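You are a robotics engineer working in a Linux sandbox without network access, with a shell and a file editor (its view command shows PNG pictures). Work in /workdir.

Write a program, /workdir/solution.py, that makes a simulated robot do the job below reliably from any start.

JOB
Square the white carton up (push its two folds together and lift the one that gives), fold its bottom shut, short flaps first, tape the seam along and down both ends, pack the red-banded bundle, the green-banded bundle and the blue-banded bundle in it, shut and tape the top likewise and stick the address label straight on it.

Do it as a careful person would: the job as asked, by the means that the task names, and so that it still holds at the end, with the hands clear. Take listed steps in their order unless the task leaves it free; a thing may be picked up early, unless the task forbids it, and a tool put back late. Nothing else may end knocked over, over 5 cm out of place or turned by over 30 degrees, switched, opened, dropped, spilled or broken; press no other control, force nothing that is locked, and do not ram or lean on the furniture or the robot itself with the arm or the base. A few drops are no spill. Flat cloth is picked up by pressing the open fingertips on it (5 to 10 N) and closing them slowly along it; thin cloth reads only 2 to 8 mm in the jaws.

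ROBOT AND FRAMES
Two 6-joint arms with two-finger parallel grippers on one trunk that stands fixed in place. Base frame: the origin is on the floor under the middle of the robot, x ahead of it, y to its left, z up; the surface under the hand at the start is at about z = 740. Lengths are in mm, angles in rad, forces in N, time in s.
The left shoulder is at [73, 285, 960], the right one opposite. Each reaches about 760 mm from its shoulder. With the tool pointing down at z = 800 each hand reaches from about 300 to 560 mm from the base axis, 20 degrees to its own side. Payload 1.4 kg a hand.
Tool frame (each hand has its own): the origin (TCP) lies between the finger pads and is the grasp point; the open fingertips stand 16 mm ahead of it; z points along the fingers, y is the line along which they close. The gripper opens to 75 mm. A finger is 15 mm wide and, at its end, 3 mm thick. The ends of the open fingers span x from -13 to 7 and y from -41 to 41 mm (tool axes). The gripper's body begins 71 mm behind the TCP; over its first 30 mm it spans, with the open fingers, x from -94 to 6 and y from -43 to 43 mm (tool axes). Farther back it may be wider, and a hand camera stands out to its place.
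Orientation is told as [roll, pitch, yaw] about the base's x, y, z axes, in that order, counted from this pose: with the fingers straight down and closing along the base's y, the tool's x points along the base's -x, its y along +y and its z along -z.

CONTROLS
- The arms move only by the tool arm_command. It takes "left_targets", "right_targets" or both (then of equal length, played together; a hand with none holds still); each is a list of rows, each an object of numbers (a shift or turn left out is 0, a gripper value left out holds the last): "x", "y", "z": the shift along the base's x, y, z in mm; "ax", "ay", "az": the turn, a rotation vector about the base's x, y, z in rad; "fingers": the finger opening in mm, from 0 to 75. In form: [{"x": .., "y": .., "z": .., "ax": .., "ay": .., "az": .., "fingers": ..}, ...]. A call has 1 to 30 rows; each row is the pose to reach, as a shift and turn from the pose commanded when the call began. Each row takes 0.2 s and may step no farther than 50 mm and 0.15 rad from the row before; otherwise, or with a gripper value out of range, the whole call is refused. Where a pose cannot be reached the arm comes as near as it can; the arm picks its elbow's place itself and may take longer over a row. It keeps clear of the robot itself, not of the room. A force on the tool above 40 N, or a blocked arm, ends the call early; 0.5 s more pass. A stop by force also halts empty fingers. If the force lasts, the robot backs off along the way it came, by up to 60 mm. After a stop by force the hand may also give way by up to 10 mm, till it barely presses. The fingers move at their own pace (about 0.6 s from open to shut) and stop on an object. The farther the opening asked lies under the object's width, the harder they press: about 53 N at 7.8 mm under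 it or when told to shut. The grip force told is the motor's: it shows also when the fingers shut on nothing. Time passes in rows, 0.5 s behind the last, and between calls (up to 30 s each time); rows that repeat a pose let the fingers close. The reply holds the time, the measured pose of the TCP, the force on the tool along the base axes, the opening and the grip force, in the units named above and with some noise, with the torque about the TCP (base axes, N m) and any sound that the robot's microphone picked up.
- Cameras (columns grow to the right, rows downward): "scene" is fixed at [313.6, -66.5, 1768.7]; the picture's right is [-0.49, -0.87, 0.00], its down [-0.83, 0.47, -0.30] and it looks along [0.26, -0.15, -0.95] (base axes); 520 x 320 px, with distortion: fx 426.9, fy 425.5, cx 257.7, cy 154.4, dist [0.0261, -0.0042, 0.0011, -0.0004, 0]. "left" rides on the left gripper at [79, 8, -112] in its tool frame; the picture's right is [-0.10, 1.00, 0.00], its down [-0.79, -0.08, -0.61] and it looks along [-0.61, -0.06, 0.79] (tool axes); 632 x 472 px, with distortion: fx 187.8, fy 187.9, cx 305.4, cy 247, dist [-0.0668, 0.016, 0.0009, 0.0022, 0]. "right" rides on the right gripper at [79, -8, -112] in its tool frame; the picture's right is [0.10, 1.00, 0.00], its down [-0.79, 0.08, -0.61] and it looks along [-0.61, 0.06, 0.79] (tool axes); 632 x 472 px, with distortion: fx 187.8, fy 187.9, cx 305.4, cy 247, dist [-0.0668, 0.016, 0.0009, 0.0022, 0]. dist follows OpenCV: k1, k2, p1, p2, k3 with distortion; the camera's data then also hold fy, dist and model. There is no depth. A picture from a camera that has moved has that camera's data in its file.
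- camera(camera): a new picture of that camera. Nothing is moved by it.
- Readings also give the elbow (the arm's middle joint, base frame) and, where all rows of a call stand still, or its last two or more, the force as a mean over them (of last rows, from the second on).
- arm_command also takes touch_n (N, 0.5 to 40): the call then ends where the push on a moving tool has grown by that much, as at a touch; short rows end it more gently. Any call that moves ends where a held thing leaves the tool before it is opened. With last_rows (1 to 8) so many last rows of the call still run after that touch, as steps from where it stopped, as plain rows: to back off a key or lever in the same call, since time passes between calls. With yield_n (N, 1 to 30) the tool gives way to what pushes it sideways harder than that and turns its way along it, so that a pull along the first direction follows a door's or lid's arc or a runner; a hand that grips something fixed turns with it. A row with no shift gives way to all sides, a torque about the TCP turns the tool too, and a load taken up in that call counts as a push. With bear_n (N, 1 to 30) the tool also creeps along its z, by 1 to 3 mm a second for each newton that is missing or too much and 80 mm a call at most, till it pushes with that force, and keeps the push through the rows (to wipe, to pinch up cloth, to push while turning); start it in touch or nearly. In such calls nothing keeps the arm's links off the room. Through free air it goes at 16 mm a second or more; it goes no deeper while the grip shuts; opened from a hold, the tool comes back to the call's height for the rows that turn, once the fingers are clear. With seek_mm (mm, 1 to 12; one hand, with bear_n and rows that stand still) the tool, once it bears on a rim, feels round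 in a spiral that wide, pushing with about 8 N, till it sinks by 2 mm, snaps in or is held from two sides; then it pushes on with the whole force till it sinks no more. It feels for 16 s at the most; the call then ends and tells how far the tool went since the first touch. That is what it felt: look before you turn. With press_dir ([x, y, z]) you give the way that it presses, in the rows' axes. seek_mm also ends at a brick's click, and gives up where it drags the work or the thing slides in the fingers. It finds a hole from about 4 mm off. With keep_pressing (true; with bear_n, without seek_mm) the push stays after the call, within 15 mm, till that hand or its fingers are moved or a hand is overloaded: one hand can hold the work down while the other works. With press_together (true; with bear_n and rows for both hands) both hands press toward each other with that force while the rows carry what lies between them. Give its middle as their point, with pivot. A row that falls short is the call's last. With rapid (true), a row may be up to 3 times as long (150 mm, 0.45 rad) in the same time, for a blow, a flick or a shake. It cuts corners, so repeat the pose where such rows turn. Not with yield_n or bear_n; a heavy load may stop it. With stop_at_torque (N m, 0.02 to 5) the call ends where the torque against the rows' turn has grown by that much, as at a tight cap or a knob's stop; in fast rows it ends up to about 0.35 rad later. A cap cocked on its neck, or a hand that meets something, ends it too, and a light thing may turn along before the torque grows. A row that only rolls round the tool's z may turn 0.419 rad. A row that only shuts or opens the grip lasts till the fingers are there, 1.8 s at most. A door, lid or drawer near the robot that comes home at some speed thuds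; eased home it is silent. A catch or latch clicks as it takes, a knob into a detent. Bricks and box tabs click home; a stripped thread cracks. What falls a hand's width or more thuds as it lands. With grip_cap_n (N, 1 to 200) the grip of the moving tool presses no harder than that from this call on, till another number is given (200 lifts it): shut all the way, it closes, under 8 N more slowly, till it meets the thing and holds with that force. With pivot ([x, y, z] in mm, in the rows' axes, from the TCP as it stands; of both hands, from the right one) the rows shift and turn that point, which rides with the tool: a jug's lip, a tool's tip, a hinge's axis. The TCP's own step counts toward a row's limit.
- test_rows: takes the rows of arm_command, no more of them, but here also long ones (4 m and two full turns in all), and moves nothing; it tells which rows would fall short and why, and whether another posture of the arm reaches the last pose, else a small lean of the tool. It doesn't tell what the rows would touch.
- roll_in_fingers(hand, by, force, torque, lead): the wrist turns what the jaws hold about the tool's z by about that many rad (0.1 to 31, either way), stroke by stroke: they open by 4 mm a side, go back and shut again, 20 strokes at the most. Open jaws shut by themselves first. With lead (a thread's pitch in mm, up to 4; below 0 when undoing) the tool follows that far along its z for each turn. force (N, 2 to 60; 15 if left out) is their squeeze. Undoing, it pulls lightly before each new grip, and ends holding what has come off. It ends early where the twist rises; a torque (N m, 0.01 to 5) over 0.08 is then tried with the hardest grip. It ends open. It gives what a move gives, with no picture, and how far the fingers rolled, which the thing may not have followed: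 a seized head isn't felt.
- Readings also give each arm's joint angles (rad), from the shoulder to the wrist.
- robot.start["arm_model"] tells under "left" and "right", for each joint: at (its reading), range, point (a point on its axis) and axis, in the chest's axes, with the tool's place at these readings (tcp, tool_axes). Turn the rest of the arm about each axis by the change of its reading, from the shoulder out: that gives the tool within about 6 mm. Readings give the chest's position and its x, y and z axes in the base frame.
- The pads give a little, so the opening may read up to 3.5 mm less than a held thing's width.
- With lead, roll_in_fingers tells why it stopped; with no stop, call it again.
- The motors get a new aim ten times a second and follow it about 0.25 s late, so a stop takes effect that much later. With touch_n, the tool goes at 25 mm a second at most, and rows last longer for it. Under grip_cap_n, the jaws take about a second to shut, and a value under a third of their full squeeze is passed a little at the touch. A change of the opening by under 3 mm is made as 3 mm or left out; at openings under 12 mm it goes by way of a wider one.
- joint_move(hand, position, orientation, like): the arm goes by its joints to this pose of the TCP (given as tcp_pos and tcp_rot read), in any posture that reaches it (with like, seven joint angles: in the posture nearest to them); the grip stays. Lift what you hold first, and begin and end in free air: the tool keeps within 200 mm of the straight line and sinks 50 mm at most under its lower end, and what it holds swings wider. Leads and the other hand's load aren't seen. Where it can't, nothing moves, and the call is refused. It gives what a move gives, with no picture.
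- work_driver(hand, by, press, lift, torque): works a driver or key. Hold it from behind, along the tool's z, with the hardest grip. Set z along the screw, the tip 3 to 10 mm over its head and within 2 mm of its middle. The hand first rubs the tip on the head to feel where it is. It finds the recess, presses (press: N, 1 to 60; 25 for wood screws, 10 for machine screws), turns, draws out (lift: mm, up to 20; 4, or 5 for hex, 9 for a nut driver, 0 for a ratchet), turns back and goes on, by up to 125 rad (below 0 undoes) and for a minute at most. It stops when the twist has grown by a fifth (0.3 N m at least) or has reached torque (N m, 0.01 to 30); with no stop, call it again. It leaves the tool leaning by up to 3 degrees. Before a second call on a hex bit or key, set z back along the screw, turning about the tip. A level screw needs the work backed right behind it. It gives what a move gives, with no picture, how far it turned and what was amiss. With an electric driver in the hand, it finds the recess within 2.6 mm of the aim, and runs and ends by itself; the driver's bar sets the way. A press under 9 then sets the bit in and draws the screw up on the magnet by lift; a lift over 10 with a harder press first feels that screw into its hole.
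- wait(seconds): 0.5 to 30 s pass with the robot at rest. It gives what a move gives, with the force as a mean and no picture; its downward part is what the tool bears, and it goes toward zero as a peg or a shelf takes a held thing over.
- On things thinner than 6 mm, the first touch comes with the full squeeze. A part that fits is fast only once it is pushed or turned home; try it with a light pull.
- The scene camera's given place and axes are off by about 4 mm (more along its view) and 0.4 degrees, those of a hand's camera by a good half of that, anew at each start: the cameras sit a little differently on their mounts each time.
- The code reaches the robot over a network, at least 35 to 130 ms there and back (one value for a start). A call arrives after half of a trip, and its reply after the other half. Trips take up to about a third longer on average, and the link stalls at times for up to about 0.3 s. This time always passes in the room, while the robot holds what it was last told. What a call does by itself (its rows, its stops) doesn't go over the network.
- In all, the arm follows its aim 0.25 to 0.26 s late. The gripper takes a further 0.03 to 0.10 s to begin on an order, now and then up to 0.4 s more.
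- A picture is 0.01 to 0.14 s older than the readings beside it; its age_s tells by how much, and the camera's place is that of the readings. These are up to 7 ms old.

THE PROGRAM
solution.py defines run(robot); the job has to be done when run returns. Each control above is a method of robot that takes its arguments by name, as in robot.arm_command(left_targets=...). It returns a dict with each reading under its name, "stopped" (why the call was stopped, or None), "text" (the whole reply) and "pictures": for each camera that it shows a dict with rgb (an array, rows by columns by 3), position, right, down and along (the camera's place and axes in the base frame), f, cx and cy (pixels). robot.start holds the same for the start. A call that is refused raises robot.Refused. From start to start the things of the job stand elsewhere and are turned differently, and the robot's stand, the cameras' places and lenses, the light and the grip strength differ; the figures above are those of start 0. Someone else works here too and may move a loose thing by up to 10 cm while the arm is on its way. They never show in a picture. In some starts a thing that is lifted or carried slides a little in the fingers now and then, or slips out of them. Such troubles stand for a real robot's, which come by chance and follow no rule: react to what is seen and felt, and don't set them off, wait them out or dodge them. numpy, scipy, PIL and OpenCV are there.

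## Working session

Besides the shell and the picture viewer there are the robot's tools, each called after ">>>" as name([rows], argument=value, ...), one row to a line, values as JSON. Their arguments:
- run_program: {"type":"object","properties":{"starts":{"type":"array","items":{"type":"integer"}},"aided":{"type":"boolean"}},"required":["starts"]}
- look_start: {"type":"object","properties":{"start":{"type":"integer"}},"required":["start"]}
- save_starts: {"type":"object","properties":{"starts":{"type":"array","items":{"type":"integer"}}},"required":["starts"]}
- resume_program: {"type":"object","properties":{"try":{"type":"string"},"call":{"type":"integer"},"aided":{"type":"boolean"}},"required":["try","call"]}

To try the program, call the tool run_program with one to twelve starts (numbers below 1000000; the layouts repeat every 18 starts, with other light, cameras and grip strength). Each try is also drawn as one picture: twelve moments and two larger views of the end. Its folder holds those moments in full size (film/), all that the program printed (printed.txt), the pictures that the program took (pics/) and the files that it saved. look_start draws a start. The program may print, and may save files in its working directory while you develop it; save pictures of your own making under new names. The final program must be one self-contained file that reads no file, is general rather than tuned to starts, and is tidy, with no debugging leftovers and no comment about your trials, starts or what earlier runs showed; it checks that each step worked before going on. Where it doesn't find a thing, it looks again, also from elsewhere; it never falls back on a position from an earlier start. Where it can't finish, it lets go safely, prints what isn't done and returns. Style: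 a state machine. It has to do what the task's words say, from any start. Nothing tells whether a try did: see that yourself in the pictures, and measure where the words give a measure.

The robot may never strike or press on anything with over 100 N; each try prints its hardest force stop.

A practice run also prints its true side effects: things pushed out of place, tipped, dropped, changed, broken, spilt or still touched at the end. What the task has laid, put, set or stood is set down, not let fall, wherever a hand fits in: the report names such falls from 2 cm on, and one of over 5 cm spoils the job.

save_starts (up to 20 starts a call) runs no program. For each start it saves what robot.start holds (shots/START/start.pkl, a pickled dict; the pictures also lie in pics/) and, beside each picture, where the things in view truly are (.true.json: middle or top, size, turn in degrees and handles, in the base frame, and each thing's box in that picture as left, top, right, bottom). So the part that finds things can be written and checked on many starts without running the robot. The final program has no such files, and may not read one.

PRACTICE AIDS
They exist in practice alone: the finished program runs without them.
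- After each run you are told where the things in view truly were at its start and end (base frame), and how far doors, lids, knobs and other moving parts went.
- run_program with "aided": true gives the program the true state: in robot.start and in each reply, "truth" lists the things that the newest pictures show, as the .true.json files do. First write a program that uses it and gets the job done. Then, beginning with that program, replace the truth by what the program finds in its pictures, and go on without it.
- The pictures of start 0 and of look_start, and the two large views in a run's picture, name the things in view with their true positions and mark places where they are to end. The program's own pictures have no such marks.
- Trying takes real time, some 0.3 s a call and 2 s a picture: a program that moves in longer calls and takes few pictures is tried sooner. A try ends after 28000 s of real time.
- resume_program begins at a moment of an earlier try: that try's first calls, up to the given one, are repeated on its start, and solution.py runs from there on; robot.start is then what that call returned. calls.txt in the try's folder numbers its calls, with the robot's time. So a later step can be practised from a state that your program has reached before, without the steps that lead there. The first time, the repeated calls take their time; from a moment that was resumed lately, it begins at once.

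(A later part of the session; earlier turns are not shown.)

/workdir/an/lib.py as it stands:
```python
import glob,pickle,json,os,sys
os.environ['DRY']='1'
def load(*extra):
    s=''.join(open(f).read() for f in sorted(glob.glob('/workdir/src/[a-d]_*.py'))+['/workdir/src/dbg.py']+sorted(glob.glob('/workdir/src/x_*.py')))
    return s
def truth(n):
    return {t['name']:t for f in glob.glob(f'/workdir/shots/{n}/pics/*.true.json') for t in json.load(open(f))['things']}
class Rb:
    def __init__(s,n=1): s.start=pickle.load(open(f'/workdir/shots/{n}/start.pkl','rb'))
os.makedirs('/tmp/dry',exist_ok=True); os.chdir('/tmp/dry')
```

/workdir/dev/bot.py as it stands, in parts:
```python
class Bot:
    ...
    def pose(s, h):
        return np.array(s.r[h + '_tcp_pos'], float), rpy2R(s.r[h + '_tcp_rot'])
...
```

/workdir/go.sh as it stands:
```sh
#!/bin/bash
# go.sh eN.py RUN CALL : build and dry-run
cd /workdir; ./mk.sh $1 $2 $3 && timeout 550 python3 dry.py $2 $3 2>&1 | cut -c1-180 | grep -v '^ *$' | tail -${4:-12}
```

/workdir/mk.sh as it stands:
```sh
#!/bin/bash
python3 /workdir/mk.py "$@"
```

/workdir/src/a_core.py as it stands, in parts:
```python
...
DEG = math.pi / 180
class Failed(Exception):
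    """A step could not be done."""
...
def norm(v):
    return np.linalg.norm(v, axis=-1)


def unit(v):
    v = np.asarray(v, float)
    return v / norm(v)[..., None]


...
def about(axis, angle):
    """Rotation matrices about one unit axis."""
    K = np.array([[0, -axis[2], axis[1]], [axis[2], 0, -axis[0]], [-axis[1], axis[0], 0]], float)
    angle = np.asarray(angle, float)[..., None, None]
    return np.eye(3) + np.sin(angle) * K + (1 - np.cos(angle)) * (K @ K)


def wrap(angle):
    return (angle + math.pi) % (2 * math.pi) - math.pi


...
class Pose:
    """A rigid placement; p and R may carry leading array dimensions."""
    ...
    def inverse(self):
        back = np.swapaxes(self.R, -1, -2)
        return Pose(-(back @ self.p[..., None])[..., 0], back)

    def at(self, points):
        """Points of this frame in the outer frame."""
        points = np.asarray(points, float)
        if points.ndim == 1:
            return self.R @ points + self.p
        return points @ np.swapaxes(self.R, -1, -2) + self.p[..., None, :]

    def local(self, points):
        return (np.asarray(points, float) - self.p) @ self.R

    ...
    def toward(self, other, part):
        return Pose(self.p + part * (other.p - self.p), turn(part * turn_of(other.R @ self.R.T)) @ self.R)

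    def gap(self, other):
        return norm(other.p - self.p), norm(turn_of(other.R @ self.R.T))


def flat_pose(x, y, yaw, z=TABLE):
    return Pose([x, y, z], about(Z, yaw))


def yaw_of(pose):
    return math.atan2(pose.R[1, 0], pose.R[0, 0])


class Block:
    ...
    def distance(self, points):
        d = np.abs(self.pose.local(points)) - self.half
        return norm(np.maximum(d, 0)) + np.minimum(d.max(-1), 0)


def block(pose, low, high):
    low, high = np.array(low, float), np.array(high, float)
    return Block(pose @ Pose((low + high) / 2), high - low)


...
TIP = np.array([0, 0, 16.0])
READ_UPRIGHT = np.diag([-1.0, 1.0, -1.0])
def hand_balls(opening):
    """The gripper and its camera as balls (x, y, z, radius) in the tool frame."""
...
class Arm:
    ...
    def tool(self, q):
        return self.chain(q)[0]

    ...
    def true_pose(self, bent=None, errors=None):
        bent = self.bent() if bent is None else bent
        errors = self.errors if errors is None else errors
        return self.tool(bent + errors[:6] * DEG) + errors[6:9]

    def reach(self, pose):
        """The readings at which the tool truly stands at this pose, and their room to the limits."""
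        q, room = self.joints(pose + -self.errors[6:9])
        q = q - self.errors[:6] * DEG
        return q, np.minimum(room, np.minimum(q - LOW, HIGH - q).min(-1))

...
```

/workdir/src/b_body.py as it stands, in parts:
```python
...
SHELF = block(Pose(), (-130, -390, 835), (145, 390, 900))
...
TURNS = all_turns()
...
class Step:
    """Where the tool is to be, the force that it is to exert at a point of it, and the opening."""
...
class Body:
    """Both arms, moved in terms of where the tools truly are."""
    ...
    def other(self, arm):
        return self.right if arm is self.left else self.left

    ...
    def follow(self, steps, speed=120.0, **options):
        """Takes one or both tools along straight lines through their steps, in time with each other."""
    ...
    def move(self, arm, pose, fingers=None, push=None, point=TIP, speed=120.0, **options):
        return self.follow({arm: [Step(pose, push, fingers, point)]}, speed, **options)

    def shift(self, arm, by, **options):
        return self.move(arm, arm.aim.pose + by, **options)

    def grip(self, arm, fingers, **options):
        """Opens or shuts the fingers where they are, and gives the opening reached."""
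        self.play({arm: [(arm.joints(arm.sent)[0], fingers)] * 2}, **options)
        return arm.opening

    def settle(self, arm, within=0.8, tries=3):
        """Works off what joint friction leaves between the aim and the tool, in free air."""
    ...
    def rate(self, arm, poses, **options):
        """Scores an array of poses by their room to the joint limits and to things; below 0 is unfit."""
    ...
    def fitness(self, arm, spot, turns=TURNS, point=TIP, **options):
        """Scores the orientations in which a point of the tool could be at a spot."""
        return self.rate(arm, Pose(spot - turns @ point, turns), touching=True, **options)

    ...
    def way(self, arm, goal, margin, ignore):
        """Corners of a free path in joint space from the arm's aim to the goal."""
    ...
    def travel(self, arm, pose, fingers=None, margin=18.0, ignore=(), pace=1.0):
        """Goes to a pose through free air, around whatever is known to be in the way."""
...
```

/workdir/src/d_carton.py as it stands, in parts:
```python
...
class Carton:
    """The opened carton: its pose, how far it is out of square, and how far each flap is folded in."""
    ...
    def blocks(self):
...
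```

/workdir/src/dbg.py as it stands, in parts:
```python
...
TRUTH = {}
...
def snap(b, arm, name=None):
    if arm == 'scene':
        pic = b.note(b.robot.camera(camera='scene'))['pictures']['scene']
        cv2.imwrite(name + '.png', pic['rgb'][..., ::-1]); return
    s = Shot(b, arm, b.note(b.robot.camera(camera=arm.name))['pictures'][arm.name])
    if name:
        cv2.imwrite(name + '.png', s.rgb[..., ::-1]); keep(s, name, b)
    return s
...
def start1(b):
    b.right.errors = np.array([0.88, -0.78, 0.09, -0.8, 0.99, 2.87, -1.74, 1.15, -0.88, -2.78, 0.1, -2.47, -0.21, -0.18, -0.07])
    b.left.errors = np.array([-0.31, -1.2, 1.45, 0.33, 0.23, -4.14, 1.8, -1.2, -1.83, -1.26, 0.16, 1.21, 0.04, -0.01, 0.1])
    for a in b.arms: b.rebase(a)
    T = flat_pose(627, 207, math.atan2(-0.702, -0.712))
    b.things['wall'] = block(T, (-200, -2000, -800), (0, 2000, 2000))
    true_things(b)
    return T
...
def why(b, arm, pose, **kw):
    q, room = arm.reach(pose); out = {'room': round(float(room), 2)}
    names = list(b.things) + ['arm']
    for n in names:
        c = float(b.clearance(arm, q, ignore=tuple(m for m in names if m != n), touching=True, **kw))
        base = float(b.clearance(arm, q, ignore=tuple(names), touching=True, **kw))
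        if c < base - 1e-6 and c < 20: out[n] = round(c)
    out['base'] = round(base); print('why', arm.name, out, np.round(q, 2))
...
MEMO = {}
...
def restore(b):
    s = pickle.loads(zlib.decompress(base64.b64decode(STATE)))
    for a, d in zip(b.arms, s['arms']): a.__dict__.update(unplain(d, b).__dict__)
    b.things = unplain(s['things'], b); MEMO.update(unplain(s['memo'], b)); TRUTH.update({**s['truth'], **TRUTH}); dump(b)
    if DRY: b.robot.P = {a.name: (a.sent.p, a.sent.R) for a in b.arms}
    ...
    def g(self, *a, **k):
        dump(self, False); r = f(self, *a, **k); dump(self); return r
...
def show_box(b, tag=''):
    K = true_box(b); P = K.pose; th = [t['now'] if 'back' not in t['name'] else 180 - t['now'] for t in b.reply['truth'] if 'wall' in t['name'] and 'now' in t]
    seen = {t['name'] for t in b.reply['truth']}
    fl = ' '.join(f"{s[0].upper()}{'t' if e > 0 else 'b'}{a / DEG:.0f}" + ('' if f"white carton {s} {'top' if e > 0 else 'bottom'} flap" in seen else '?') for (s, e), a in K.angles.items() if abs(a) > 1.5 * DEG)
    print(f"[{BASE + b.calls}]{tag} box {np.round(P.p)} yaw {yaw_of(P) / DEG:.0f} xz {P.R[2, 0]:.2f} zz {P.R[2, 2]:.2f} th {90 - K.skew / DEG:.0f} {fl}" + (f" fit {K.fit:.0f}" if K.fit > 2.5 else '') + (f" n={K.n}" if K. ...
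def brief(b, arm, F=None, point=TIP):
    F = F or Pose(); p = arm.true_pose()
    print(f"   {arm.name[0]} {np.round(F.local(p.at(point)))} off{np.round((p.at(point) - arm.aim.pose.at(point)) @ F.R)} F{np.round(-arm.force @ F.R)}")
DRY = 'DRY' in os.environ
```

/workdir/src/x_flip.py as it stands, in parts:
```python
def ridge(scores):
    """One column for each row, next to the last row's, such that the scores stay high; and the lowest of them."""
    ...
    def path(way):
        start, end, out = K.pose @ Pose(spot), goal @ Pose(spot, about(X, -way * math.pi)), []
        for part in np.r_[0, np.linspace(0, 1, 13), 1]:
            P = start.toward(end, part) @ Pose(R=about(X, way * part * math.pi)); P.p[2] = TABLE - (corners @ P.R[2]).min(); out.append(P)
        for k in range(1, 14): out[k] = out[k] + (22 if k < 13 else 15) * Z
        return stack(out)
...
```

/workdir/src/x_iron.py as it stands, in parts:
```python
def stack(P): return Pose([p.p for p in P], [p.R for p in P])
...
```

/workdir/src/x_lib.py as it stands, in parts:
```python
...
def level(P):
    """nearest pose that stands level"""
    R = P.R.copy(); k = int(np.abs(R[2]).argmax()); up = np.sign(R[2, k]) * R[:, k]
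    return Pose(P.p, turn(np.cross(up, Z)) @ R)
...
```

```bash
cd /workdir; cat > src/x_pack.py <<'EOF'
BUNDLE = np.array([98.0, 55.0, 34.0])
BUNDLE_BALLS = np.array([(x, y, z, 9) for x in (-40, -13, 13, 40) for y in (-18.5, 18.5) for z in (9, 25)], float)
COLOURS = ('red', 'green', 'blue')
def bundle_grips():
    """Tool poses in a bundle's frame, with the jaws across it."""
    turns = about(Y, np.arange(-45, 46, 7.5) * DEG) @ READ_UPRIGHT
    turns = np.concatenate([turns, about(Z, math.pi) @ turns])
    return stack([Pose([s, 0, 23], R) for R in turns for s in (0, -20, 20)])
GRIPS = bundle_grips()
def true_bundle(c):
    t = TRUTH[f'{c}-banded bundle']; return flat_pose(*t['centre'][:2], t['yaw'] * DEG, t['centre'][2] - 17)
def pick_scores(b, arm, name, B, ignore=()):
    P = B @ GRIPS; ignore = ('arm', name) + ignore
    r = np.minimum(b.rate(arm, P, opening=68, touching=True, ignore=ignore), b.rate(arm, P + 45 * Z, opening=68, touching=True, ignore=ignore))
    return r - np.abs(GRIPS.p[:, 0]) / 200
def packing_path(K, g, place, layer):
    """Tool poses that take a bundle, held with this grip, down into the carton; and the room that they leave."""
    slots, side = np.arange(-56, 57, 7.0), (1, -1, -1)[place]
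    stages = [(h, 0, 0) for h in (190, 150, 110, 75)] + ([(42, 14, 6), (8, 35, 17)] if layer == 0 else [(55, 8, 0), (38, 20, 5)])
    P = stack([stack([Pose([s, side * y, h - 44.5], about(X, side * roll * DEG)) @ g for s in slots]) for h, y, roll in stages])
    balls = np.vstack([hand_balls(62), np.c_[g.local(BUNDLE_BALLS[:, :3]), BUNDLE_BALLS[:, 3]]]); c = P.at(balls[:, :3])
    room = np.min([(t.distance(c) - balls[:, 3]).min(-1) for n, t in K.at(Pose()).blocks().items() if not n.endswith('-1')], 0)
    chosen, worst = ridge(np.minimum(room, 20) / 20 - np.abs(slots) / 1000); return P[np.arange(len(stages)), chosen], 20 * worst
EOF
cat > an/bund.py <<'EOF'
exec(open('/workdir/an/lib.py').read()); exec(load())
b = Body(Rb(1)); L, R = b.left, b.right
K = Carton(flat_pose(450, -135, -90 * DEG, 793.5)); ok = {}
for place, layer in ((0, 0), (1, 0), (2, 1)):
    out = []; sc = []
    for k in range(len(GRIPS.p)):
        P, room = packing_path(K, GRIPS[k], place, layer); out.append(room); sc.append([b.rate(a, K.pose @ P, opening=60, ignore=('arm',)).min() for a in (L, R)])
    out, sc = np.array(out), np.array(sc); print(place, 'room', np.round(out.reshape(26, 3).max(1)), '\n  L', np.round(sc[:, 0].reshape(26, 3).max(1), 1), '\n  R', np.round(sc[:, 1].reshape(26, 3).max(1), 1))
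    s = np.minimum(out / 8, sc[:, 1]); ok[place] = np.maximum(s, np.roll(s, 39))
for n in range(18):
    TRUTH.clear(); TRUTH.update(truth(n)); b.things = {'shelf': SHELF}; o = f'{n:2}'
    for k, c in enumerate(COLOURS):
        if f'{c}-banded bundle' not in TRUTH: continue
        B = true_bundle(c); l, r = pick_scores(b, L, c, B), pick_scores(b, R, c, B)
        o += f'  {c[0]} {np.round(B.p[:2])} L {l.max():5.2f} R {r.max():5.2f} pack {np.minimum(r, ok[k]).max():5.2f}'
    print(o)
EOF
time python3 an/bund.py
```

```text
0 room [  2.   3.   3.   3.   4.   4.   7.   3.   0.  -4.  -8. -11. -12.   2.   3.   3.   3.   4.   4.   7.   3.   0.  -4.  -8. -11. -12.] 
  L [  0.8  -2.5  -4.8  -7.8 -18.7 -21.  -24.  -25.8 -28.4 -29.8 -29.8 -31.4 -33.8 -27.4 -24.1 -21.6 -19.6 -17.7 -15.5 -12.9 -10.5  -7.3  -3.7  -1.3  -1.1  -1.2] 
  R [-2.4 -1.6 -0.9 -0.5 -0.   0.4  0.7  0.7  0.7  0.7  0.7  0.5 -0.1  0.8  0.7  0.7  0.7  0.7  0.7  0.2 -0.2 -0.7 -1.1 -1.3 -1.7 -2.5]
1 room [  2.   3.   3.   3.   4.   4.   7.   3.   0.  -4.  -8. -11. -12.   2.   3.   3.   3.   4.   4.   7.   3.   0.  -4.  -8. -11. -12.] 
  L [  0.8  -2.5  -4.8  -7.8 -18.7 -21.  -24.  -25.8 -28.4 -29.8 -29.8 -31.4 -33.8 -27.4 -24.1 -21.6 -19.6 -17.7 -15.5 -12.9 -10.5  -7.3  -3.7  -1.4  -1.4  -1.7] 
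  R [-2.4 -1.6 -0.9 -0.5 -0.   0.4  0.7  0.7  0.7  0.7  0.7  0.5 -0.1  0.8  0.7  0.7  0.7  0.7  0.7  0.2 -0.2 -0.7 -1.1 -1.3 -1.7 -2.5]
2 room [ 1.  2.  2.  3.  3.  3.  3.  2.  1.  0. -1. -3. -8.  1.  2.  2.  3.  3.  3.  3.  2.  1.  0. -1. -3. -8.] 
  L [  1.    0.4  -3.6  -7.1 -18.7 -20.9 -24.  -25.1 -28.4 -30.9 -30.9 -31.4 -33.8 -27.4 -24.1 -21.6 -19.6 -17.7 -16.1 -12.9 -10.6  -7.3  -3.7  -2.3  -1.3  -1.3] 
  R [-2.4 -1.6 -0.9 -0.5 -0.   0.4  0.9  1.   1.   1.   1.   1.   1.   1.   1.   1.   1.   1.   0.8  0.2 -0.1 -0.7 -1.3 -1.4 -1.7 -2.5]
 0  r [694. -12.] L -31.94 R -3.29 pack -3.29  g [ 444. -148.] L -5.44 R  1.00 pack  0.71  b [ 647. -138.] L -13.07 R -11.74 pack -11.74
 1  r [689.  39.] L  0.45 R -20.39 pack -20.39  g [497. -15.] L  1.00 R  1.00 pack  0.53  b [592. -75.] L -19.80 R  1.00 pack  0.28
 2  r [573.  25.] L  0.18 R  1.00 pack  0.40  g [ 546. -172.] L -26.89 R  1.00 pack  0.47  b [ 599. -282.] L -8.20 R  1.00 pack  0.32
 3  r [530.  49.] L  1.00 R  1.00 pack  0.40  g [372. -62.] L  1.00 R  1.00 pack  0.71  b [ 519. -120.] L  1.00 R  1.00 pack  0.41
 4  r [577. -37.] L  1.00 R  1.00 pack  0.40  g [ 432. -158.] L -8.40 R  1.00 pack  0.71  b [ 559. -253.] L -7.11 R  1.00 pack  0.41
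 5  r [563. 204.] L  1.00 R -33.84 pack -33.84  g [488.  94.] L  1.00 R  1.00 pack  0.40  b [564. -19.] L  1.00 R -6.62 pack -6.62
 6  r [ 506. -210.] L -2.30 R  1.00 pack  0.71  g [407. -18.] L  1.00 R  1.00 pack  0.71  b [508.  81.] L  1.00 R  1.00 pack  0.22
 7  r [593. 129.] L  1.00 R  0.62 pack -1.72  g [503.  47.] L  1.00 R  1.00 pack  0.40  b [661. -11.] L  0.90 R -4.00 pack -4.00
 8  r [496.  60.] L  1.00 R  1.00 pack  0.40  g [533. -80.] L  1.00 R  1.00 pack  0.71  b [ 448. -121.] L  1.00 R  1.00 pack  0.41
 9  r [495.  30.] L  1.00 R  1.00 pack  0.40  g [691.  24.] L -27.02 R -8.98 pack -8.98  b [ 598. -149.] L -3.15 R  1.00 pack  0.32
10  r [695. -18.] L -4.62 R -11.04 pack -11.04  g [455. -52.] L -1.80 R  1.00 pack  0.71  b [ 544. -158.] L -21.74 R  1.00 pack  0.38
11  r [682.  93.] L -1.84 R -39.84 pack -39.84  g [469.  85.] L  1.00 R  1.00 pack  0.40  b [573. 157.] L  1.00 R -1.93 pack -1.93
12  r [666. -38.] L -7.11 R -20.16 pack -20.16  g [521. -51.] L  1.00 R -0.03 pack -0.03  b [ 588. -323.] L -13.55 R  1.00 pack  0.40
13  r [554. -24.] L  1.00 R -5.63 pack -5.63  g [442. -66.] L  1.00 R  1.00 pack  0.71  b [ 532. -218.] L -3.24 R  1.00 pack  0.41
14  r [593.  50.] L  1.00 R -11.65 pack -11.65  g [368. -28.] L  1.00 R  1.00 pack  0.71  b [453. -84.] L  1.00 R  1.00 pack  0.41
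15  r [480.  35.] L  1.00 R  1.00 pack  0.40  g [403. -64.] L  1.00 R  1.00 pack  0.71  b [ 527. -207.] L -1.94 R  1.00 pack  0.41
16  r [580. -15.] L  1.00 R -11.92 pack -11.92  g [369. -58.] L  1.00 R  1.00 pack  0.71  b [ 483. -145.] L -7.33 R  1.00 pack  0.41
17  r [671. -99.] L -11.36 R  1.00 pack  0.40  g [536. -51.] L  1.00 R  1.00 pack  0.40  b [ 632. -246.] L -13.66 R  1.00 pack  0.32
real	0m2.326s
user	0m2.461s
sys	0m0.040s
```

```bash
cd /workdir; cat >> src/x_pack.py <<'EOF'
FOOT = np.array([(x, y, 17) for x in (-49, -16, 16, 49) for y in (-27.5, 27.5)] + [(-49, 0, 17), (49, 0, 17)])
def put_bundle(b, c, B): b.things['bundle ' + c] = block(B, (-49, -27.5, 0), (49, 27.5, 34))
def floor_room(b, T, points, ignore):
    least = T.local(points)[..., :2].min(-1) + 10
    for n, t in b.things.items():
        if not n.startswith(ignore): least = np.minimum(least, t.distance(points))
    return least.min(-1)
def pack_plans(b, K, place):
    """For each grip: the score of the right arm's way into the carton, and that way."""
    plans = []
    for k in range(len(GRIPS.p)):
        P, room = packing_path(K, GRIPS[k], place, place // 2); P = K.pose @ P
        plans.append((min(0.4 + room / 8, b.rate(b.right, P, opening=60, ignore=('arm', 'carton')).min()), P))
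    half = len(plans) // 2
    return [max(plans[k], plans[k - half], key=lambda p: p[0]) for k in range(len(plans))]
def grasp(b, arm, c, B, g):
    P = B @ g; b.travel(arm, P + 55 * Z, 70); b.settle(arm); snap(b, arm, 'pre' + c); b.move(arm, P, speed=60); b.settle(arm, 2); o = b.grip(arm, 0); b.things.pop('bundle ' + c)
    arm.load = np.c_[g.local(BUNDLE_BALLS[:, :3]), BUNDLE_BALLS[:, 3]]; b.shift(arm, 45 * Z, speed=80); print('grasp', c, o, arm.opening, TRUTH[c + '-banded bundle']['centre'], np.round((arm.true_pose() @ g.inverse()).at(17 * Z)))
def release(b, arm, opening):
    b.follow({arm: [Step(arm.aim.pose + -2 * Z, -1.5 * Z)]}, 30); b.grip(arm, opening); arm.load = np.zeros((0, 4))
def spots_on(b, T, ignore):
    P = stack([flat_pose(x, y, a * DEG) for x in range(250, 701, 25) for y in range(-450, 251, 25) for a in range(-90, 90, 30)])
    room = floor_room(b, T, P.at(FOOT), ignore); return P[room > 15], room[room > 15]
def packable(b, P, scores):
    ok = np.flatnonzero(scores > 0.2); room = b.right.reach(P[:, None] @ GRIPS[ok])[1]
    return np.minimum(np.clip(room / 0.25, -3, 1), scores[ok] + 0.3).max(1)
def relocate(b, T, c, B, scores):
    name = 'bundle ' + c; P, room = spots_on(b, T, (name,)); worth = packable(b, P, scores) + np.minimum(room, 50) / 100; opts = []
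    for arm in b.arms:
        r0 = pick_scores(b, arm, name, B); ok = np.flatnonzero(r0 > 0.1)
        if not len(ok): continue
        E = P[:, None] @ GRIPS[ok]; r = np.minimum(np.minimum(arm.reach(E)[1] / 0.2, 1), r0[ok]); r = np.where(r > 0.1, 0.5 * r + worth[:, None], -9)
        i, j = np.unravel_index(np.argsort(-r, axis=None)[:80], r.shape); r = r[i, j] + np.minimum(b.rate(arm, E[i, j], opening=68, touching=True, ignore=('arm', name)) - 0.5, 0) * 3
        k = r.argmax(); opts.append((r[k], arm, ok[j[k]], i[k]))
    if not opts: return None
    r, arm, k, i = max(opts, key=lambda o: o[0]); print('relocate', c, arm.name, round(r, 2), P.p[i], round(yaw_of(P[i]) / DEG)); g = GRIPS[k]; rest(b, b.other(arm))
    grasp(b, arm, c, B, g); b.travel(arm, P[i] @ g + 30 * Z); b.settle(arm); b.move(arm, P[i] @ g, speed=50); release(b, arm, 70); b.shift(arm, 60 * Z); put_bundle(b, c, P[i]); return P[i]
def rest(b, arm):
    P = Pose([300, 230 if arm is b.left else -430, 1040], READ_UPRIGHT)
    if arm.aim.pose.gap(P)[0] > 5: b.travel(arm, P)
def drag_bundle(b, T, c, B):
    name = 'bundle ' + c; shifts = np.array([about(Z, a * DEG) @ X * d for a in range(0, 360, 15) for d in (50, 80, 120, 160)])
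    room = np.min([floor_room(b, T, B.at(FOOT) + part * shifts[:, None], (name,)) + 10 * (1 - part) for part in np.linspace(0.2, 1, 7)], 0); shifts = shifts[room > 3]
    if not len(shifts): return None
    worth = np.array([max(pick_scores(b, a, name, B + s).max() for a in b.arms) for s in shifts]) - norm(shifts) / 1000; s = shifts[worth.argmax()]; top = B.at(34 * Z)
    if worth.max() < 0.3: return None
    r = [np.minimum(b.fitness(a, top, opening=0, ignore=('arm', name)), b.fitness(a, top + s, opening=0, ignore=('arm', name))) - 0.3 * TURNS[:, 2, 2] for a in b.arms]; arm = b.arms[int(r[1].max() > r[0].max())]
    Rm = TURNS[np.max(r, 0).argmax()]; P = Pose(top - Rm @ TIP, Rm); print('drag', c, arm.name, s, np.max(r), Rm[:, 2]); rest(b, b.other(arm))
    b.travel(arm, P + 25 * Z, 0); b.settle(arm); b.move(arm, P, push=-5 * Z, speed=40); b.move(arm, P + s, push=-5 * Z + unit(s), speed=60); b.move(arm, P + s); b.shift(arm, 50 * Z); put_bundle(b, c, B + s); return B + s
def pack(b, T, K, c, place):
    R = b.right; plans = pack_plans(b, K, place); scores = np.array([p[0] for p in plans]); name = 'bundle ' + c
    for _ in range(5):
        if not DRY or c not in MEMO: MEMO.update({k: true_bundle(k) for k in COLOURS[place:] if not DRY or k not in MEMO})
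        for k in COLOURS[place:]: put_bundle(b, k, MEMO[k])
        B = MEMO[c]; r = np.minimum(pick_scores(b, R, name, B), scores)
        if r.max() > 0.15: break
        moved = relocate(b, T, c, B, scores) or drag_bundle(b, T, c, B)
        if moved: MEMO[c] = moved
        else: k = min(COLOURS[place + 1:], key=lambda k: norm(MEMO[k].p - b.left.base)); MEMO[k] = relocate(b, T, k, MEMO[k], scores)
    k = r.argmax(); path = plans[k][1]; print('pack', c, round(r[k], 2), k); rest(b, b.left); grasp(b, R, c, B, GRIPS[k])
    b.travel(R, path[0] + 10 * Z); b.settle(R); snap(b, R, 'over' + c)
    for n in range(1, 6): b.move(R, path[n], speed=60); show_box(b, n); brief(b, R)
    release(b, R, 62); snap(b, R, 'in' + c); b.follow({R: [Step(path[n]) for n in range(4, -1, -1)]}, 80); snap(b, R, 'out' + c); K = show_box(b); t = TRUTH[c + '-banded bundle']; print(K.pose.local(t['centre']), t['yaw'], t['tilt']); K.pose = level(K.pose); return K
EOF
cat > src/e57.py <<'EOF'
def run(robot):
    b = Body(robot); restore(b); L, R = b.left, b.right; T = flat_pose(627, 207, math.atan2(-0.702, -0.712))
    for n in list(b.things):
        if 'banded' in n: del b.things[n]
    K = show_box(b); K.pose = level(K.pose)
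    for place, c in enumerate(COLOURS): K = pack(b, T, K, c, place)
    print(' ' * 2500)
EOF
./go.sh e57.py 072 305 60 | cut -c1-170 | grep -v '^   [lr] \|box' | head -30
```

```text
state of call 303
relocate green left 1.49 [ 275. -275.  740.] -60
Traceback (most recent call last):
  File "/workdir/dry.py", line 45, in <module>
    runpy.run_path('/workdir/solution.py')['run'](Mock(st))
    ~~~~~~~~~~~~~~~~~~~~~~~~~~~~~~~~~~~~~~~~~~~~~^^^^^^^^^^
  File "/workdir/solution.py", line 1284, in run
    for place, c in enumerate(COLOURS): K = pack(b, T, K, c, place)
                                            ~~~~^^^^^^^^^^^^^^^^^^^
  File "/workdir/solution.py", line 1225, in pack
    else: k = min(COLOURS[place + 1:], key=lambda k: norm(MEMO[k].p - b.left.base)); MEMO[k] = relocate(b, T, k, MEMO[k], scores)
                                                                                               ~~~~~~~~^^^^^^^^^^^^^^^^^^^^^^^^^^
  File "/workdir/solution.py", line 1202, in relocate
    r, arm, k, i = max(opts, key=lambda o: o[0]); print('relocate', c, arm.name, round(r, 2), P.p[i], round(yaw_of(P[i]) / DEG)); g = GRIPS[k]; rest(b, b.other(arm))
                                                                                                                                                ~~~~^^^^^^^^^^^^^^^^^
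  File "/workdir/solution.py", line 1206, in rest
    if arm.aim.pose.gap(P)[0] > 5: b.travel(arm, P)
                                   ~~~~~~~~^^^^^^^^
  File "/workdir/solution.py", line 517, in travel
    raise Failed(f'the {arm.name} arm cannot reach {np.round(pose.p)}')
<run_path>.Failed: the right arm cannot reach [ 300. -430. 1040.]
```

```bash
cd /workdir; python3 - <<'EOF'
p='src/x_pack.py'; s=open(p).read()
s=s.replace("P = Pose([300, 230 if arm is b.left else -430, 1040], READ_UPRIGHT)","P = arm.tool([0.25 if arm is b.left else -0.55, -0.25, 1.45, 1.35, math.pi / 2, 0])")
open(p,'w').write(s)
EOF
cat > an/pk.py <<'EOF'
exec(open('/workdir/an/lib.py').read()); exec(load())
b = Body(Rb(1)); start1(b)
for arm in b.arms: P = arm.tool([0.25 if arm is b.left else -0.55, -0.25, 1.45, 1.35, math.pi / 2, 0]); print(P.p, P.R[:, 2]); why(b, arm, P)
EOF
python3 an/pk.py; ./go.sh e57.py 072 305 90 | cut -c1-170 | grep -v '^   [lr] \|box' | head -30
```

```text
[ 310.74  235.98 1136.49] [ 0.54 -0.14 -0.83]
why left {'room': 0.18, 'base': 69} [ 0.25 -0.23  1.42  1.35  1.56  0.07]
[ 280.62 -435.26 1136.49] [ 0.48 -0.29 -0.83]
why right {'room': 0.17, 'base': 70} [-0.57 -0.23  1.44  1.37  1.55 -0.05]
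state of call 303
relocate green left 1.49 [ 275. -275.  740.] -60
grasp green 0.0 0.0 [615.0, 103.0, 757.0] [615. 103. 802.]
relocate green right 1.86 [ 275. -375.  740.] -90
grasp green 0.0 0.0 [615.0, 103.0, 757.0] [ 275. -275.  802.]
Traceback (most recent call last):
  File "/workdir/dry.py", line 45, in <module>
    runpy.run_path('/workdir/solution.py')['run'](Mock(st))
    ~~~~~~~~~~~~~~~~~~~~~~~~~~~~~~~~~~~~~~~~~~~~~^^^^^^^^^^
  File "/workdir/solution.py", line 1284, in run
    for place, c in enumerate(COLOURS): K = pack(b, T, K, c, place)
                                            ~~~~^^^^^^^^^^^^^^^^^^^
  File "/workdir/solution.py", line 1220, in pack
    for k in COLOURS[place:]: put_bundle(b, k, MEMO[k])
                              ~~~~~~~~~~^^^^^^^^^^^^^^^
  File "/workdir/solution.py", line 1168, in put_bundle
    def put_bundle(b, c, B): b.things['bundle ' + c] = block(B, (-49, -27.5, 0), (49, 27.5, 34))
                                                       ~~~~~^^^^^^^^^^^^^^^^^^^^^^^^^^^^^^^^^^^^
  File "/workdir/solution.py", line 118, in block
    return Block(pose @ Pose((low + high) / 2), high - low)
                 ~~~~~^~~~~~~~~~~~~~~~~~~~~~~~
TypeError: unsupported operand type(s) for @: 'NoneType' and 'Pose'
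```

```bash
cd /workdir; python3 - <<'EOF'
p='src/x_pack.py'; s=open(p).read()
i=s.index("        moved = relocate("); j=s.index("    k = r.argmax(); path")
s=s[:i]+'''        for k in sorted(COLOURS[place:], key=lambda k: norm(MEMO[k].p - B.p)):
            moved = norm(MEMO[k].p - B.p) < 170 and (relocate(b, T, k, MEMO[k], scores) or k == c and drag_bundle(b, T, k, B))
            if moved: MEMO[k] = moved; break
        else: raise Failed('stuck')
'''+s[j:]
s=s.replace("for _ in range(5):","for _ in range(7):")
open(p,'w').write(s)
EOF
./go.sh e57.py 072 305 90 | cut -c1-170 | grep -v '^   [lr] \|box' | head -30
```

```text
state of call 303
relocate green left 1.49 [ 275. -275.  740.] -60
grasp green 0.0 0.0 [615.0, 103.0, 757.0] [615. 103. 802.]
Traceback (most recent call last):
  File "/workdir/dry.py", line 45, in <module>
    runpy.run_path('/workdir/solution.py')['run'](Mock(st))
    ~~~~~~~~~~~~~~~~~~~~~~~~~~~~~~~~~~~~~~~~~~~~~^^^^^^^^^^
  File "/workdir/solution.py", line 1285, in run
    for place, c in enumerate(COLOURS): K = pack(b, T, K, c, place)
                                            ~~~~^^^^^^^^^^^^^^^^^^^
  File "/workdir/solution.py", line 1226, in pack
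    else: raise Failed('stuck')
          ^^^^^^^^^^^^^^^^^^^^^
<run_path>.Failed: stuck
```

```bash
cd /workdir; sed -i 's/ or k == c and drag_bundle(b, T, k, B))/ or drag_bundle(b, T, k, MEMO[k]))/' src/x_pack.py; ./go.sh e57.py 072 305 190 | cut -c1-170 | grep -v '^   [lr] \|box' | head -30
```

```text
state of call 303
relocate green left 1.49 [ 275. -275.  740.] -60
grasp green 0.0 0.0 [615.0, 103.0, 757.0] [615. 103. 802.]
drag blue left [-103.92   60.      0.  ] 1.2175 [ 0.53 -0.44 -0.73]
drag red left [-77.27 -20.71   0.  ] 0.6353060781138058 [ 0.71 -0.37 -0.59]
relocate red left -54.46 [ 250. -400.  740.] 60
grasp red 0.0 0.0 [722.0, 73.0, 757.0] [645.  52. 802.]
Traceback (most recent call last):
  File "/workdir/dry.py", line 45, in <module>
    runpy.run_path('/workdir/solution.py')['run'](Mock(st))
    ~~~~~~~~~~~~~~~~~~~~~~~~~~~~~~~~~~~~~~~~~~~~~^^^^^^^^^^
  File "/workdir/solution.py", line 1285, in run
    for place, c in enumerate(COLOURS): K = pack(b, T, K, c, place)
                                            ~~~~^^^^^^^^^^^^^^^^^^^
  File "/workdir/solution.py", line 1224, in pack
    moved = norm(MEMO[k].p - B.p) < 170 and (relocate(b, T, k, MEMO[k], scores) or drag_bundle(b, T, k, MEMO[k]))
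                                             ~~~~~~~~^^^^^^^^^^^^^^^^^^^^^^^^^^
  File "/workdir/solution.py", line 1203, in relocate
    grasp(b, arm, c, B, g); b.travel(arm, P[i] @ g + 30 * Z); b.settle(arm); b.move(arm, P[i] @ g, speed=50); release(b, arm, 70); b.shift(arm, 60 * Z); put_bundle(b, c, 
                            ~~~~~~~~^^^^^^^^^^^^^^^^^^^^^^^^
  File "/workdir/solution.py", line 517, in travel
    raise Failed(f'the {arm.name} arm cannot reach {np.round(pose.p)}')
<run_path>.Failed: the left arm cannot reach [ 260. -383.  793.]
```

```bash
cd /workdir; python3 - <<'EOF'
p='src/x_pack.py'; s=open(p).read()
s=s.replace("[:80], r.shape)","[:300], r.shape)").replace("    if not opts: return None\n","    if not opts or max(o[0] for o in opts) < 0.3: return None\n")
s=s.replace("worth = np.array([max(pick_scores(b, a, name, B + s).max() for a in b.arms) for s in shifts]) - norm(shifts) / 1000","worth = np.array([np.sort(np.r_[pick_scores(b, b.left, name, B + s), pick_scores(b, b.right, name, B + s)].clip(0))[-12:].mean() for s in shifts]) - norm(shifts) / 1000")
s=s.replace("if worth.max() < 0.3: return None","if worth.max() < 0.1: return None")
open(p,'w').write(s)
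EOF
./go.sh e57.py 072 305 190 | cut -c1-170 | grep -v '^   [lr] \|box' | head -30
```

```text
state of call 303
relocate green left 1.49 [ 275. -275.  740.] -60
grasp green 0.0 0.0 [615.0, 103.0, 757.0] [615. 103. 802.]
Traceback (most recent call last):
  File "/workdir/dry.py", line 45, in <module>
    runpy.run_path('/workdir/solution.py')['run'](Mock(st))
    ~~~~~~~~~~~~~~~~~~~~~~~~~~~~~~~~~~~~~~~~~~~~~^^^^^^^^^^
  File "/workdir/solution.py", line 1285, in run
    for place, c in enumerate(COLOURS): K = pack(b, T, K, c, place)
                                            ~~~~^^^^^^^^^^^^^^^^^^^
  File "/workdir/solution.py", line 1226, in pack
    else: raise Failed('stuck')
          ^^^^^^^^^^^^^^^^^^^^^
<run_path>.Failed: stuck
```

```bash
cd /workdir; sed -i 's/    if worth.max() < 0.1: return None/    print("worth", c, len(shifts), worth.max(), s)\n    if worth.max() < 0.1: return None/' src/x_pack.py; ./go.sh e57.py 072 305 190 | cut -c1-170 | grep -v '^   [lr] \|box' | head -6; cat > an/pk.py <<'EOF'
exec(open('/workdir/an/lib.py').read()); exec(load())
b = Body(Rb(1)); start1(b); b.things = {k: v for k, v in b.things.items() if k in ('wall',)}
for x, y in ((560, 82), (520, 100), (580, 40), (620, 0)):
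    print(x, y, [[int((pick_scores(b, a, 'x', flat_pose(x, y, w * DEG)) > 0.3).sum()) for a in b.arms] for w in (-132, -102, -72, -42, -12, 18)])
EOF
python3 an/pk.py
```

```text
state of call 303
worth blue 7 -0.049999999999999996 [-25.  -43.3   0. ]
relocate green left 1.49 [ 275. -275.  740.] -60
grasp green 0.0 0.0 [615.0, 103.0, 757.0] [615. 103. 802.]
worth blue 17 0.03021275555464599 [-103.92   60.      0.  ]
Traceback (most recent call last):
560 82 [[21, 5], [0, 2], [12, 0], [13, 0], [13, 0], [13, 5]]
520 100 [[45, 7], [41, 5], [18, 0], [17, 0], [17, 1], [18, 7]]
580 40 [[0, 6], [0, 2], [8, 0], [10, 0], [10, 2], [8, 6]]
620 0 [[0, 4], [0, 0], [1, 0], [5, 0], [4, 1], [0, 4]]
```

```bash
cd /workdir; python3 - <<'EOF'
p='src/x_pack.py'; s=open(p).read()
i=s.index("def relocate("); j=s.index("def rest(")
s=s[:i]+'''def slide_grips(spots, height, opening):
    """Tool poses with both fingertips on a level top, or with the shut tips, lying on their side, for the reach."""
    level = about(Y, np.array([0, 15, 30, 42]) * DEG) @ READ_UPRIGHT
    sideways = about(Y, 62 * DEG) @ about(Z, np.array([-80, 80]) * DEG) @ READ_UPRIGHT
    turns = (about(Z, np.arange(0, 360, 15) * DEG)[:, None] @ np.concatenate([about(Y, np.array([0, -15, -30, -42]) * DEG) @ READ_UPRIGHT, about(Y, -62 * DEG) @ about(Z, np.array([-80, 80]) * DEG) @ READ_UPRIGHT])).reshape(-1, 3, 3)
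    G = stack([Pose([x, y, height] - R @ [6 * -np.sign(R[2, 0]) * (abs(R[2, 0]) > 0.1), 0, 16], R) for x, y in spots for R in turns])
    return G, np.where(np.abs(G.R[:, 2, 1]) < 0.1, opening, 0)
SLIDES = slide_grips([(0, 0), (-25, 0), (25, 0)], 34, 30)
def slide(b, arm, path, g, opening, force):
    b.travel(arm, path[0] @ g + 25 * Z, opening); b.settle(arm); b.move(arm, path[0] @ g, push=-3 * Z, speed=40)
    pull = 0.3 * force * unit(path[-1].p - path[0].p + 1e-6)
    b.follow({arm: [Step(P @ g, -force * Z + pull * (0 < k)) for k, P in enumerate(path)] + [Step(path[-1] @ g), Step(path[-1] @ g + 40 * Z)]}, 60)
def move_bundle(b, T, c, B, worth, check):
    """Brings a bundle to the free place of most worth that passes the check, carrying or sliding it."""
    name = 'bundle ' + c; P, room = spots_on(b, T, (name,)); value = worth(P) + np.minimum(room, 50) / 200; P, value = P[value > 0], value[value > 0]; opts = []; kw = dict(touching=True, ignore=('arm', name))
    flip = np.abs(wrap(np.arctan2(P.R[:, 1, 0], P.R[:, 0, 0]) - yaw_of(B))) > math.pi / 2; P.R[flip] = P.R[flip] @ about(Z, math.pi)
    near = (norm(P.p - B.p) < 200) & (P.R[:, :, 0] @ B.R[:, 0] > 0.2)
    for i in np.flatnonzero(near): near[i] = (floor_room(b, T, stack([B.toward(P[i], u) for u in np.linspace(0.15, 1, 8)]).at(FOOT), (name,)) > np.linspace(-6, 6, 8)).all()
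    for arm in b.arms:
        for carry, G, r0, allowed in ((True, GRIPS, pick_scores(b, arm, name, B), value > 0), (False, SLIDES[0], b.rate(arm, B @ SLIDES[0], opening=30, **kw) - 0.4 * (SLIDES[1] == 0), near)):
            ok, among = np.flatnonzero(r0 > 0.1), np.flatnonzero(allowed)
            if not len(ok) or not len(among): continue
            r = np.minimum(np.minimum(arm.reach(P[among][:, None] @ G[ok])[1] / 0.2, 1), r0[ok])
            opts += [(value[i] + 0.5 * row.max() - 0.2 * (not carry), arm, carry, i, ok[np.argsort(-row)[:min(4, (row > 0.1).sum())]]) for i, row in zip(among, r) if row.max() > 0.1]
    for score, arm, carry, i, ks in sorted(opts, key=lambda o: -o[0])[:400]:
        G = (GRIPS if carry else SLIDES[0])[ks]; r = b.rate(arm, P[i] @ G, opening=68 if carry else 30, **kw)
        if r.max() > 0.3 and check(P[i]): break
    else: return None
    g = G[r.argmax()]; print('move', c, arm.name, carry, round(score, 2), P.p[i], round(yaw_of(P[i]) / DEG)); rest(b, b.other(arm))
    if carry: grasp(b, arm, c, B, g); b.travel(arm, P[i] @ g + 30 * Z); b.settle(arm); b.move(arm, P[i] @ g, speed=50); release(b, arm, 70); b.shift(arm, 60 * Z)
    else: slide(b, arm, [B.toward(P[i], u) for u in np.linspace(0, 1, 5)], g, SLIDES[1][ks[r.argmax()]], 6); print(TRUTH[c + '-banded bundle'])
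    put_bundle(b, c, P[i]); return P[i]
'''+s[j:]
s=s.replace("    level = about(Y, np.array([0, 15, 30, 42]) * DEG) @ READ_UPRIGHT\n    sideways = about(Y, 62 * DEG) @ about(Z, np.array([-80, 80]) * DEG) @ READ_UPRIGHT\n","")
i=s.index("def drag_bundle("); j=s.index("def pack(")
s=s[:i]+s[j:]
i=s.index("        for k in sorted(COLOURS[place:]"); j=s.index("    k = r.argmax(); path")
s=s[:i]+'''        def fit(k, P): return np.minimum(pick_scores(b, R, 'bundle ' + k, P), scores).max() > 0.25
        for k in sorted(COLOURS[place:], key=lambda k: norm(MEMO[k].p - B.p)):
            moved = norm(MEMO[k].p - B.p) < 200 and move_bundle(b, T, k, MEMO[k], lambda P: packable(b, P, scores) - (k != c) * (norm(P.p - B.p) < 200) * 2, lambda P: fit(k, P))
            moved = moved or norm(MEMO[k].p - B.p) < 200 and move_bundle(b, T, k, MEMO[k], lambda P: (norm(MEMO[k].p - b.left.base) - norm(P.p - b.left.base) - 30) / 100, lambda P: (pick_scores(b, b.left, 'bundle ' + k, P) > 0.4).sum() > 8)
            if moved: MEMO[k] = moved; break
        else: raise Failed('stuck')
'''+s[j:]
open(p,'w').write(s)
EOF
time ./go.sh e57.py 072 305 190 | cut -c1-170 | grep -v '^   [lr] \|box' | head -30
```

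```text
state of call 303
Traceback (most recent call last):
  File "/workdir/dry.py", line 45, in <module>
    runpy.run_path('/workdir/solution.py')['run'](Mock(st))
    ~~~~~~~~~~~~~~~~~~~~~~~~~~~~~~~~~~~~~~~~~~~~~^^^^^^^^^^
  File "/workdir/solution.py", line 1297, in run
    for place, c in enumerate(COLOURS): K = pack(b, T, K, c, place)
                                            ~~~~^^^^^^^^^^^^^^^^^^^
  File "/workdir/solution.py", line 1238, in pack
    else: raise Failed('stuck')
          ^^^^^^^^^^^^^^^^^^^^^
<run_path>.Failed: stuck
real	0m1.881s
user	0m1.956s
sys	0m0.075s
```

```bash
cd /workdir; sed -i 's/^    for score, arm, carry, i, ks in sorted/    if DRY: print(c, len(value), near.sum(), len(opts), value.max(initial=0))\n&/' src/x_pack.py; ./go.sh e57.py 072 305 190 | cut -c1-170 | grep -v '^   [lr] \|box' | head -8
```

```text
state of call 303
red 569 0 0 1.1133595608151325
red 116 0 0 1.1496427833484382
blue 565 3 0 1.1133595608151325
blue 66 6 4 0.8171857659157094
green 565 0 9 1.1133595608151325
green 5 2 5 0.10037912136741522
Traceback (most recent call last):
```

```bash
cd /workdir; python3 - <<'EOF'
p='src/x_pack.py'; s=open(p).read()
s=s.replace("def move_bundle(b, T, c, B, worth, check):","def move_bundle(b, T, c, B, P, value, check):")
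s=s.replace("P, room = spots_on(b, T, (name,)); value = worth(P) + np.minimum(room, 50) / 200; P, value = P[value > 0], value[value > 0];","P, value = P[value > 0], value[value > 0];")
s=s.replace("near = (norm(P.p - B.p) < 200) &","near = (norm(P.p - B.p) < 200) & (np.abs(P.p[:, 2] - B.p[2]) < 10) &")
i=s.index("def pack(")
s=s[:i]+'''def shelve(b, T, K):
    scores = np.array([p[0] for p in pack_plans(b, K, 0)]); todo = list(COLOURS)
    S = stack([flat_pose(x, y, a * DEG, 900) for x in (45, 70) for y in range(-150, 151, 25) for a in range(-90, 90, 15)])
    while todo:
        for k in todo:
            if not DRY or k not in MEMO: MEMO[k] = true_bundle(k)
            put_bundle(b, k, MEMO[k])
        room = np.min([np.full(len(S.p), 60.0)] + [t.distance(S.at(FOOT)).min(-1) for n, t in b.things.items() if n.startswith('bundle')], 0)
        value = np.where(room > 32, packable(b, S, scores) + np.abs(S.p[:, 1]) / 400, -1)
        for k in todo:
            moved = move_bundle(b, T, k, MEMO[k], S, value, lambda P: np.minimum(pick_scores(b, b.right, 'bundle ' + k, P), scores).max() > 0.25)
            if moved: MEMO[k] = moved; todo.remove(k); break
        else:
            for k in todo:
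                P, room = spots_on(b, T, ('bundle ' + k,)); near = norm(P.p - MEMO[k].p) < 200; P, room = P[near], room[near]
                value = np.max([np.clip(a.reach(P[:, None] @ GRIPS)[1] / 0.2, 0, 1).sum(1) for a in b.arms], 0) / 20 + np.minimum(room, 40) / 100 - 0.4
                moved = move_bundle(b, T, k, MEMO[k], P, np.minimum(value, 1), lambda P: max(pick_scores(b, a, 'bundle ' + k, P).max() for a in b.arms) > 0.5)
                if moved: MEMO[k] = moved; break
            else: raise Failed('stuck')
def pack(b, T, K, c, place):
    R = b.right; plans = pack_plans(b, K, place); scores = np.array([p[0] for p in plans]); name = 'bundle ' + c
    B = MEMO[c] if DRY else true_bundle(c); r = np.minimum(pick_scores(b, R, name, B), scores)
'''+s[s.index("    k = r.argmax(); path"):]
open(p,'w').write(s)
p='src/e57.py'; s=open(p).read()
s=s.replace("    for place, c","    shelve(b, T, K)\n    for place, c")
open(p,'w').write(s)
EOF
time ./go.sh e57.py 072 305 190 | cut -c1-170 | grep -v '^   [lr] \|box' | head -30
```

```text
state of call 303
red 312 0 0 1.2383595608151325
green 312 0 190 1.2383595608151325
move green left True 1.51 [ 45. 150. 900.] 90
grasp green 0.0 0.0 [615.0, 103.0, 757.0] [615. 103. 802.]
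Traceback (most recent call last):
  File "/workdir/dry.py", line 45, in <module>
    runpy.run_path('/workdir/solution.py')['run'](Mock(st))
    ~~~~~~~~~~~~~~~~~~~~~~~~~~~~~~~~~~~~~~~~~~~~~^^^^^^^^^^
  File "/workdir/solution.py", line 1307, in run
    shelve(b, T, K)
    ~~~~~~^^^^^^^^^
  File "/workdir/solution.py", line 1237, in shelve
    moved = move_bundle(b, T, k, MEMO[k], S, value, lambda P: np.minimum(pick_scores(b, b.right, 'bundle ' + k, P), scores).max() > 0.25)
  File "/workdir/solution.py", line 1221, in move_bundle
    if carry: grasp(b, arm, c, B, g); b.travel(arm, P[i] @ g + 30 * Z); b.settle(arm); b.move(arm, P[i] @ g, speed=50); release(b, arm, 70); b.shift(arm, 60 * Z)
                                                                                                                                             ~~~~~~~^^^^^^^^^^^^^
  File "/workdir/solution.py", line 392, in shift
    return self.move(arm, arm.aim.pose + by, **options)
           ~~~~~~~~~^^^^^^^^^^^^^^^^^^^^^^^^^^^^^^^^^^^
  File "/workdir/solution.py", line 389, in move
    return self.follow({arm: [Step(pose, push, fingers, point)]}, speed, **options)
           ~~~~~~~~~~~^^^^^^^^^^^^^^^^^^^^^^^^^^^^^^^^^^^^^^^^^^^^^^^^^^^^^^^^^^^^^
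  File "/workdir/solution.py", line 374, in follow
    (start, q0), q1 = before[arm], self.command(arm, step)
                                   ~~~~~~~~~~~~^^^^^^^^^^^
  File "/workdir/solution.py", line 338, in command
    raise Failed(f'the {arm.name} arm cannot reach {np.round(step.pose.p)}')
<run_path>.Failed: the left arm cannot reach [ 45. 150. 981.]
real	0m2.066s
user	0m2.179s
sys	0m0.093s
```

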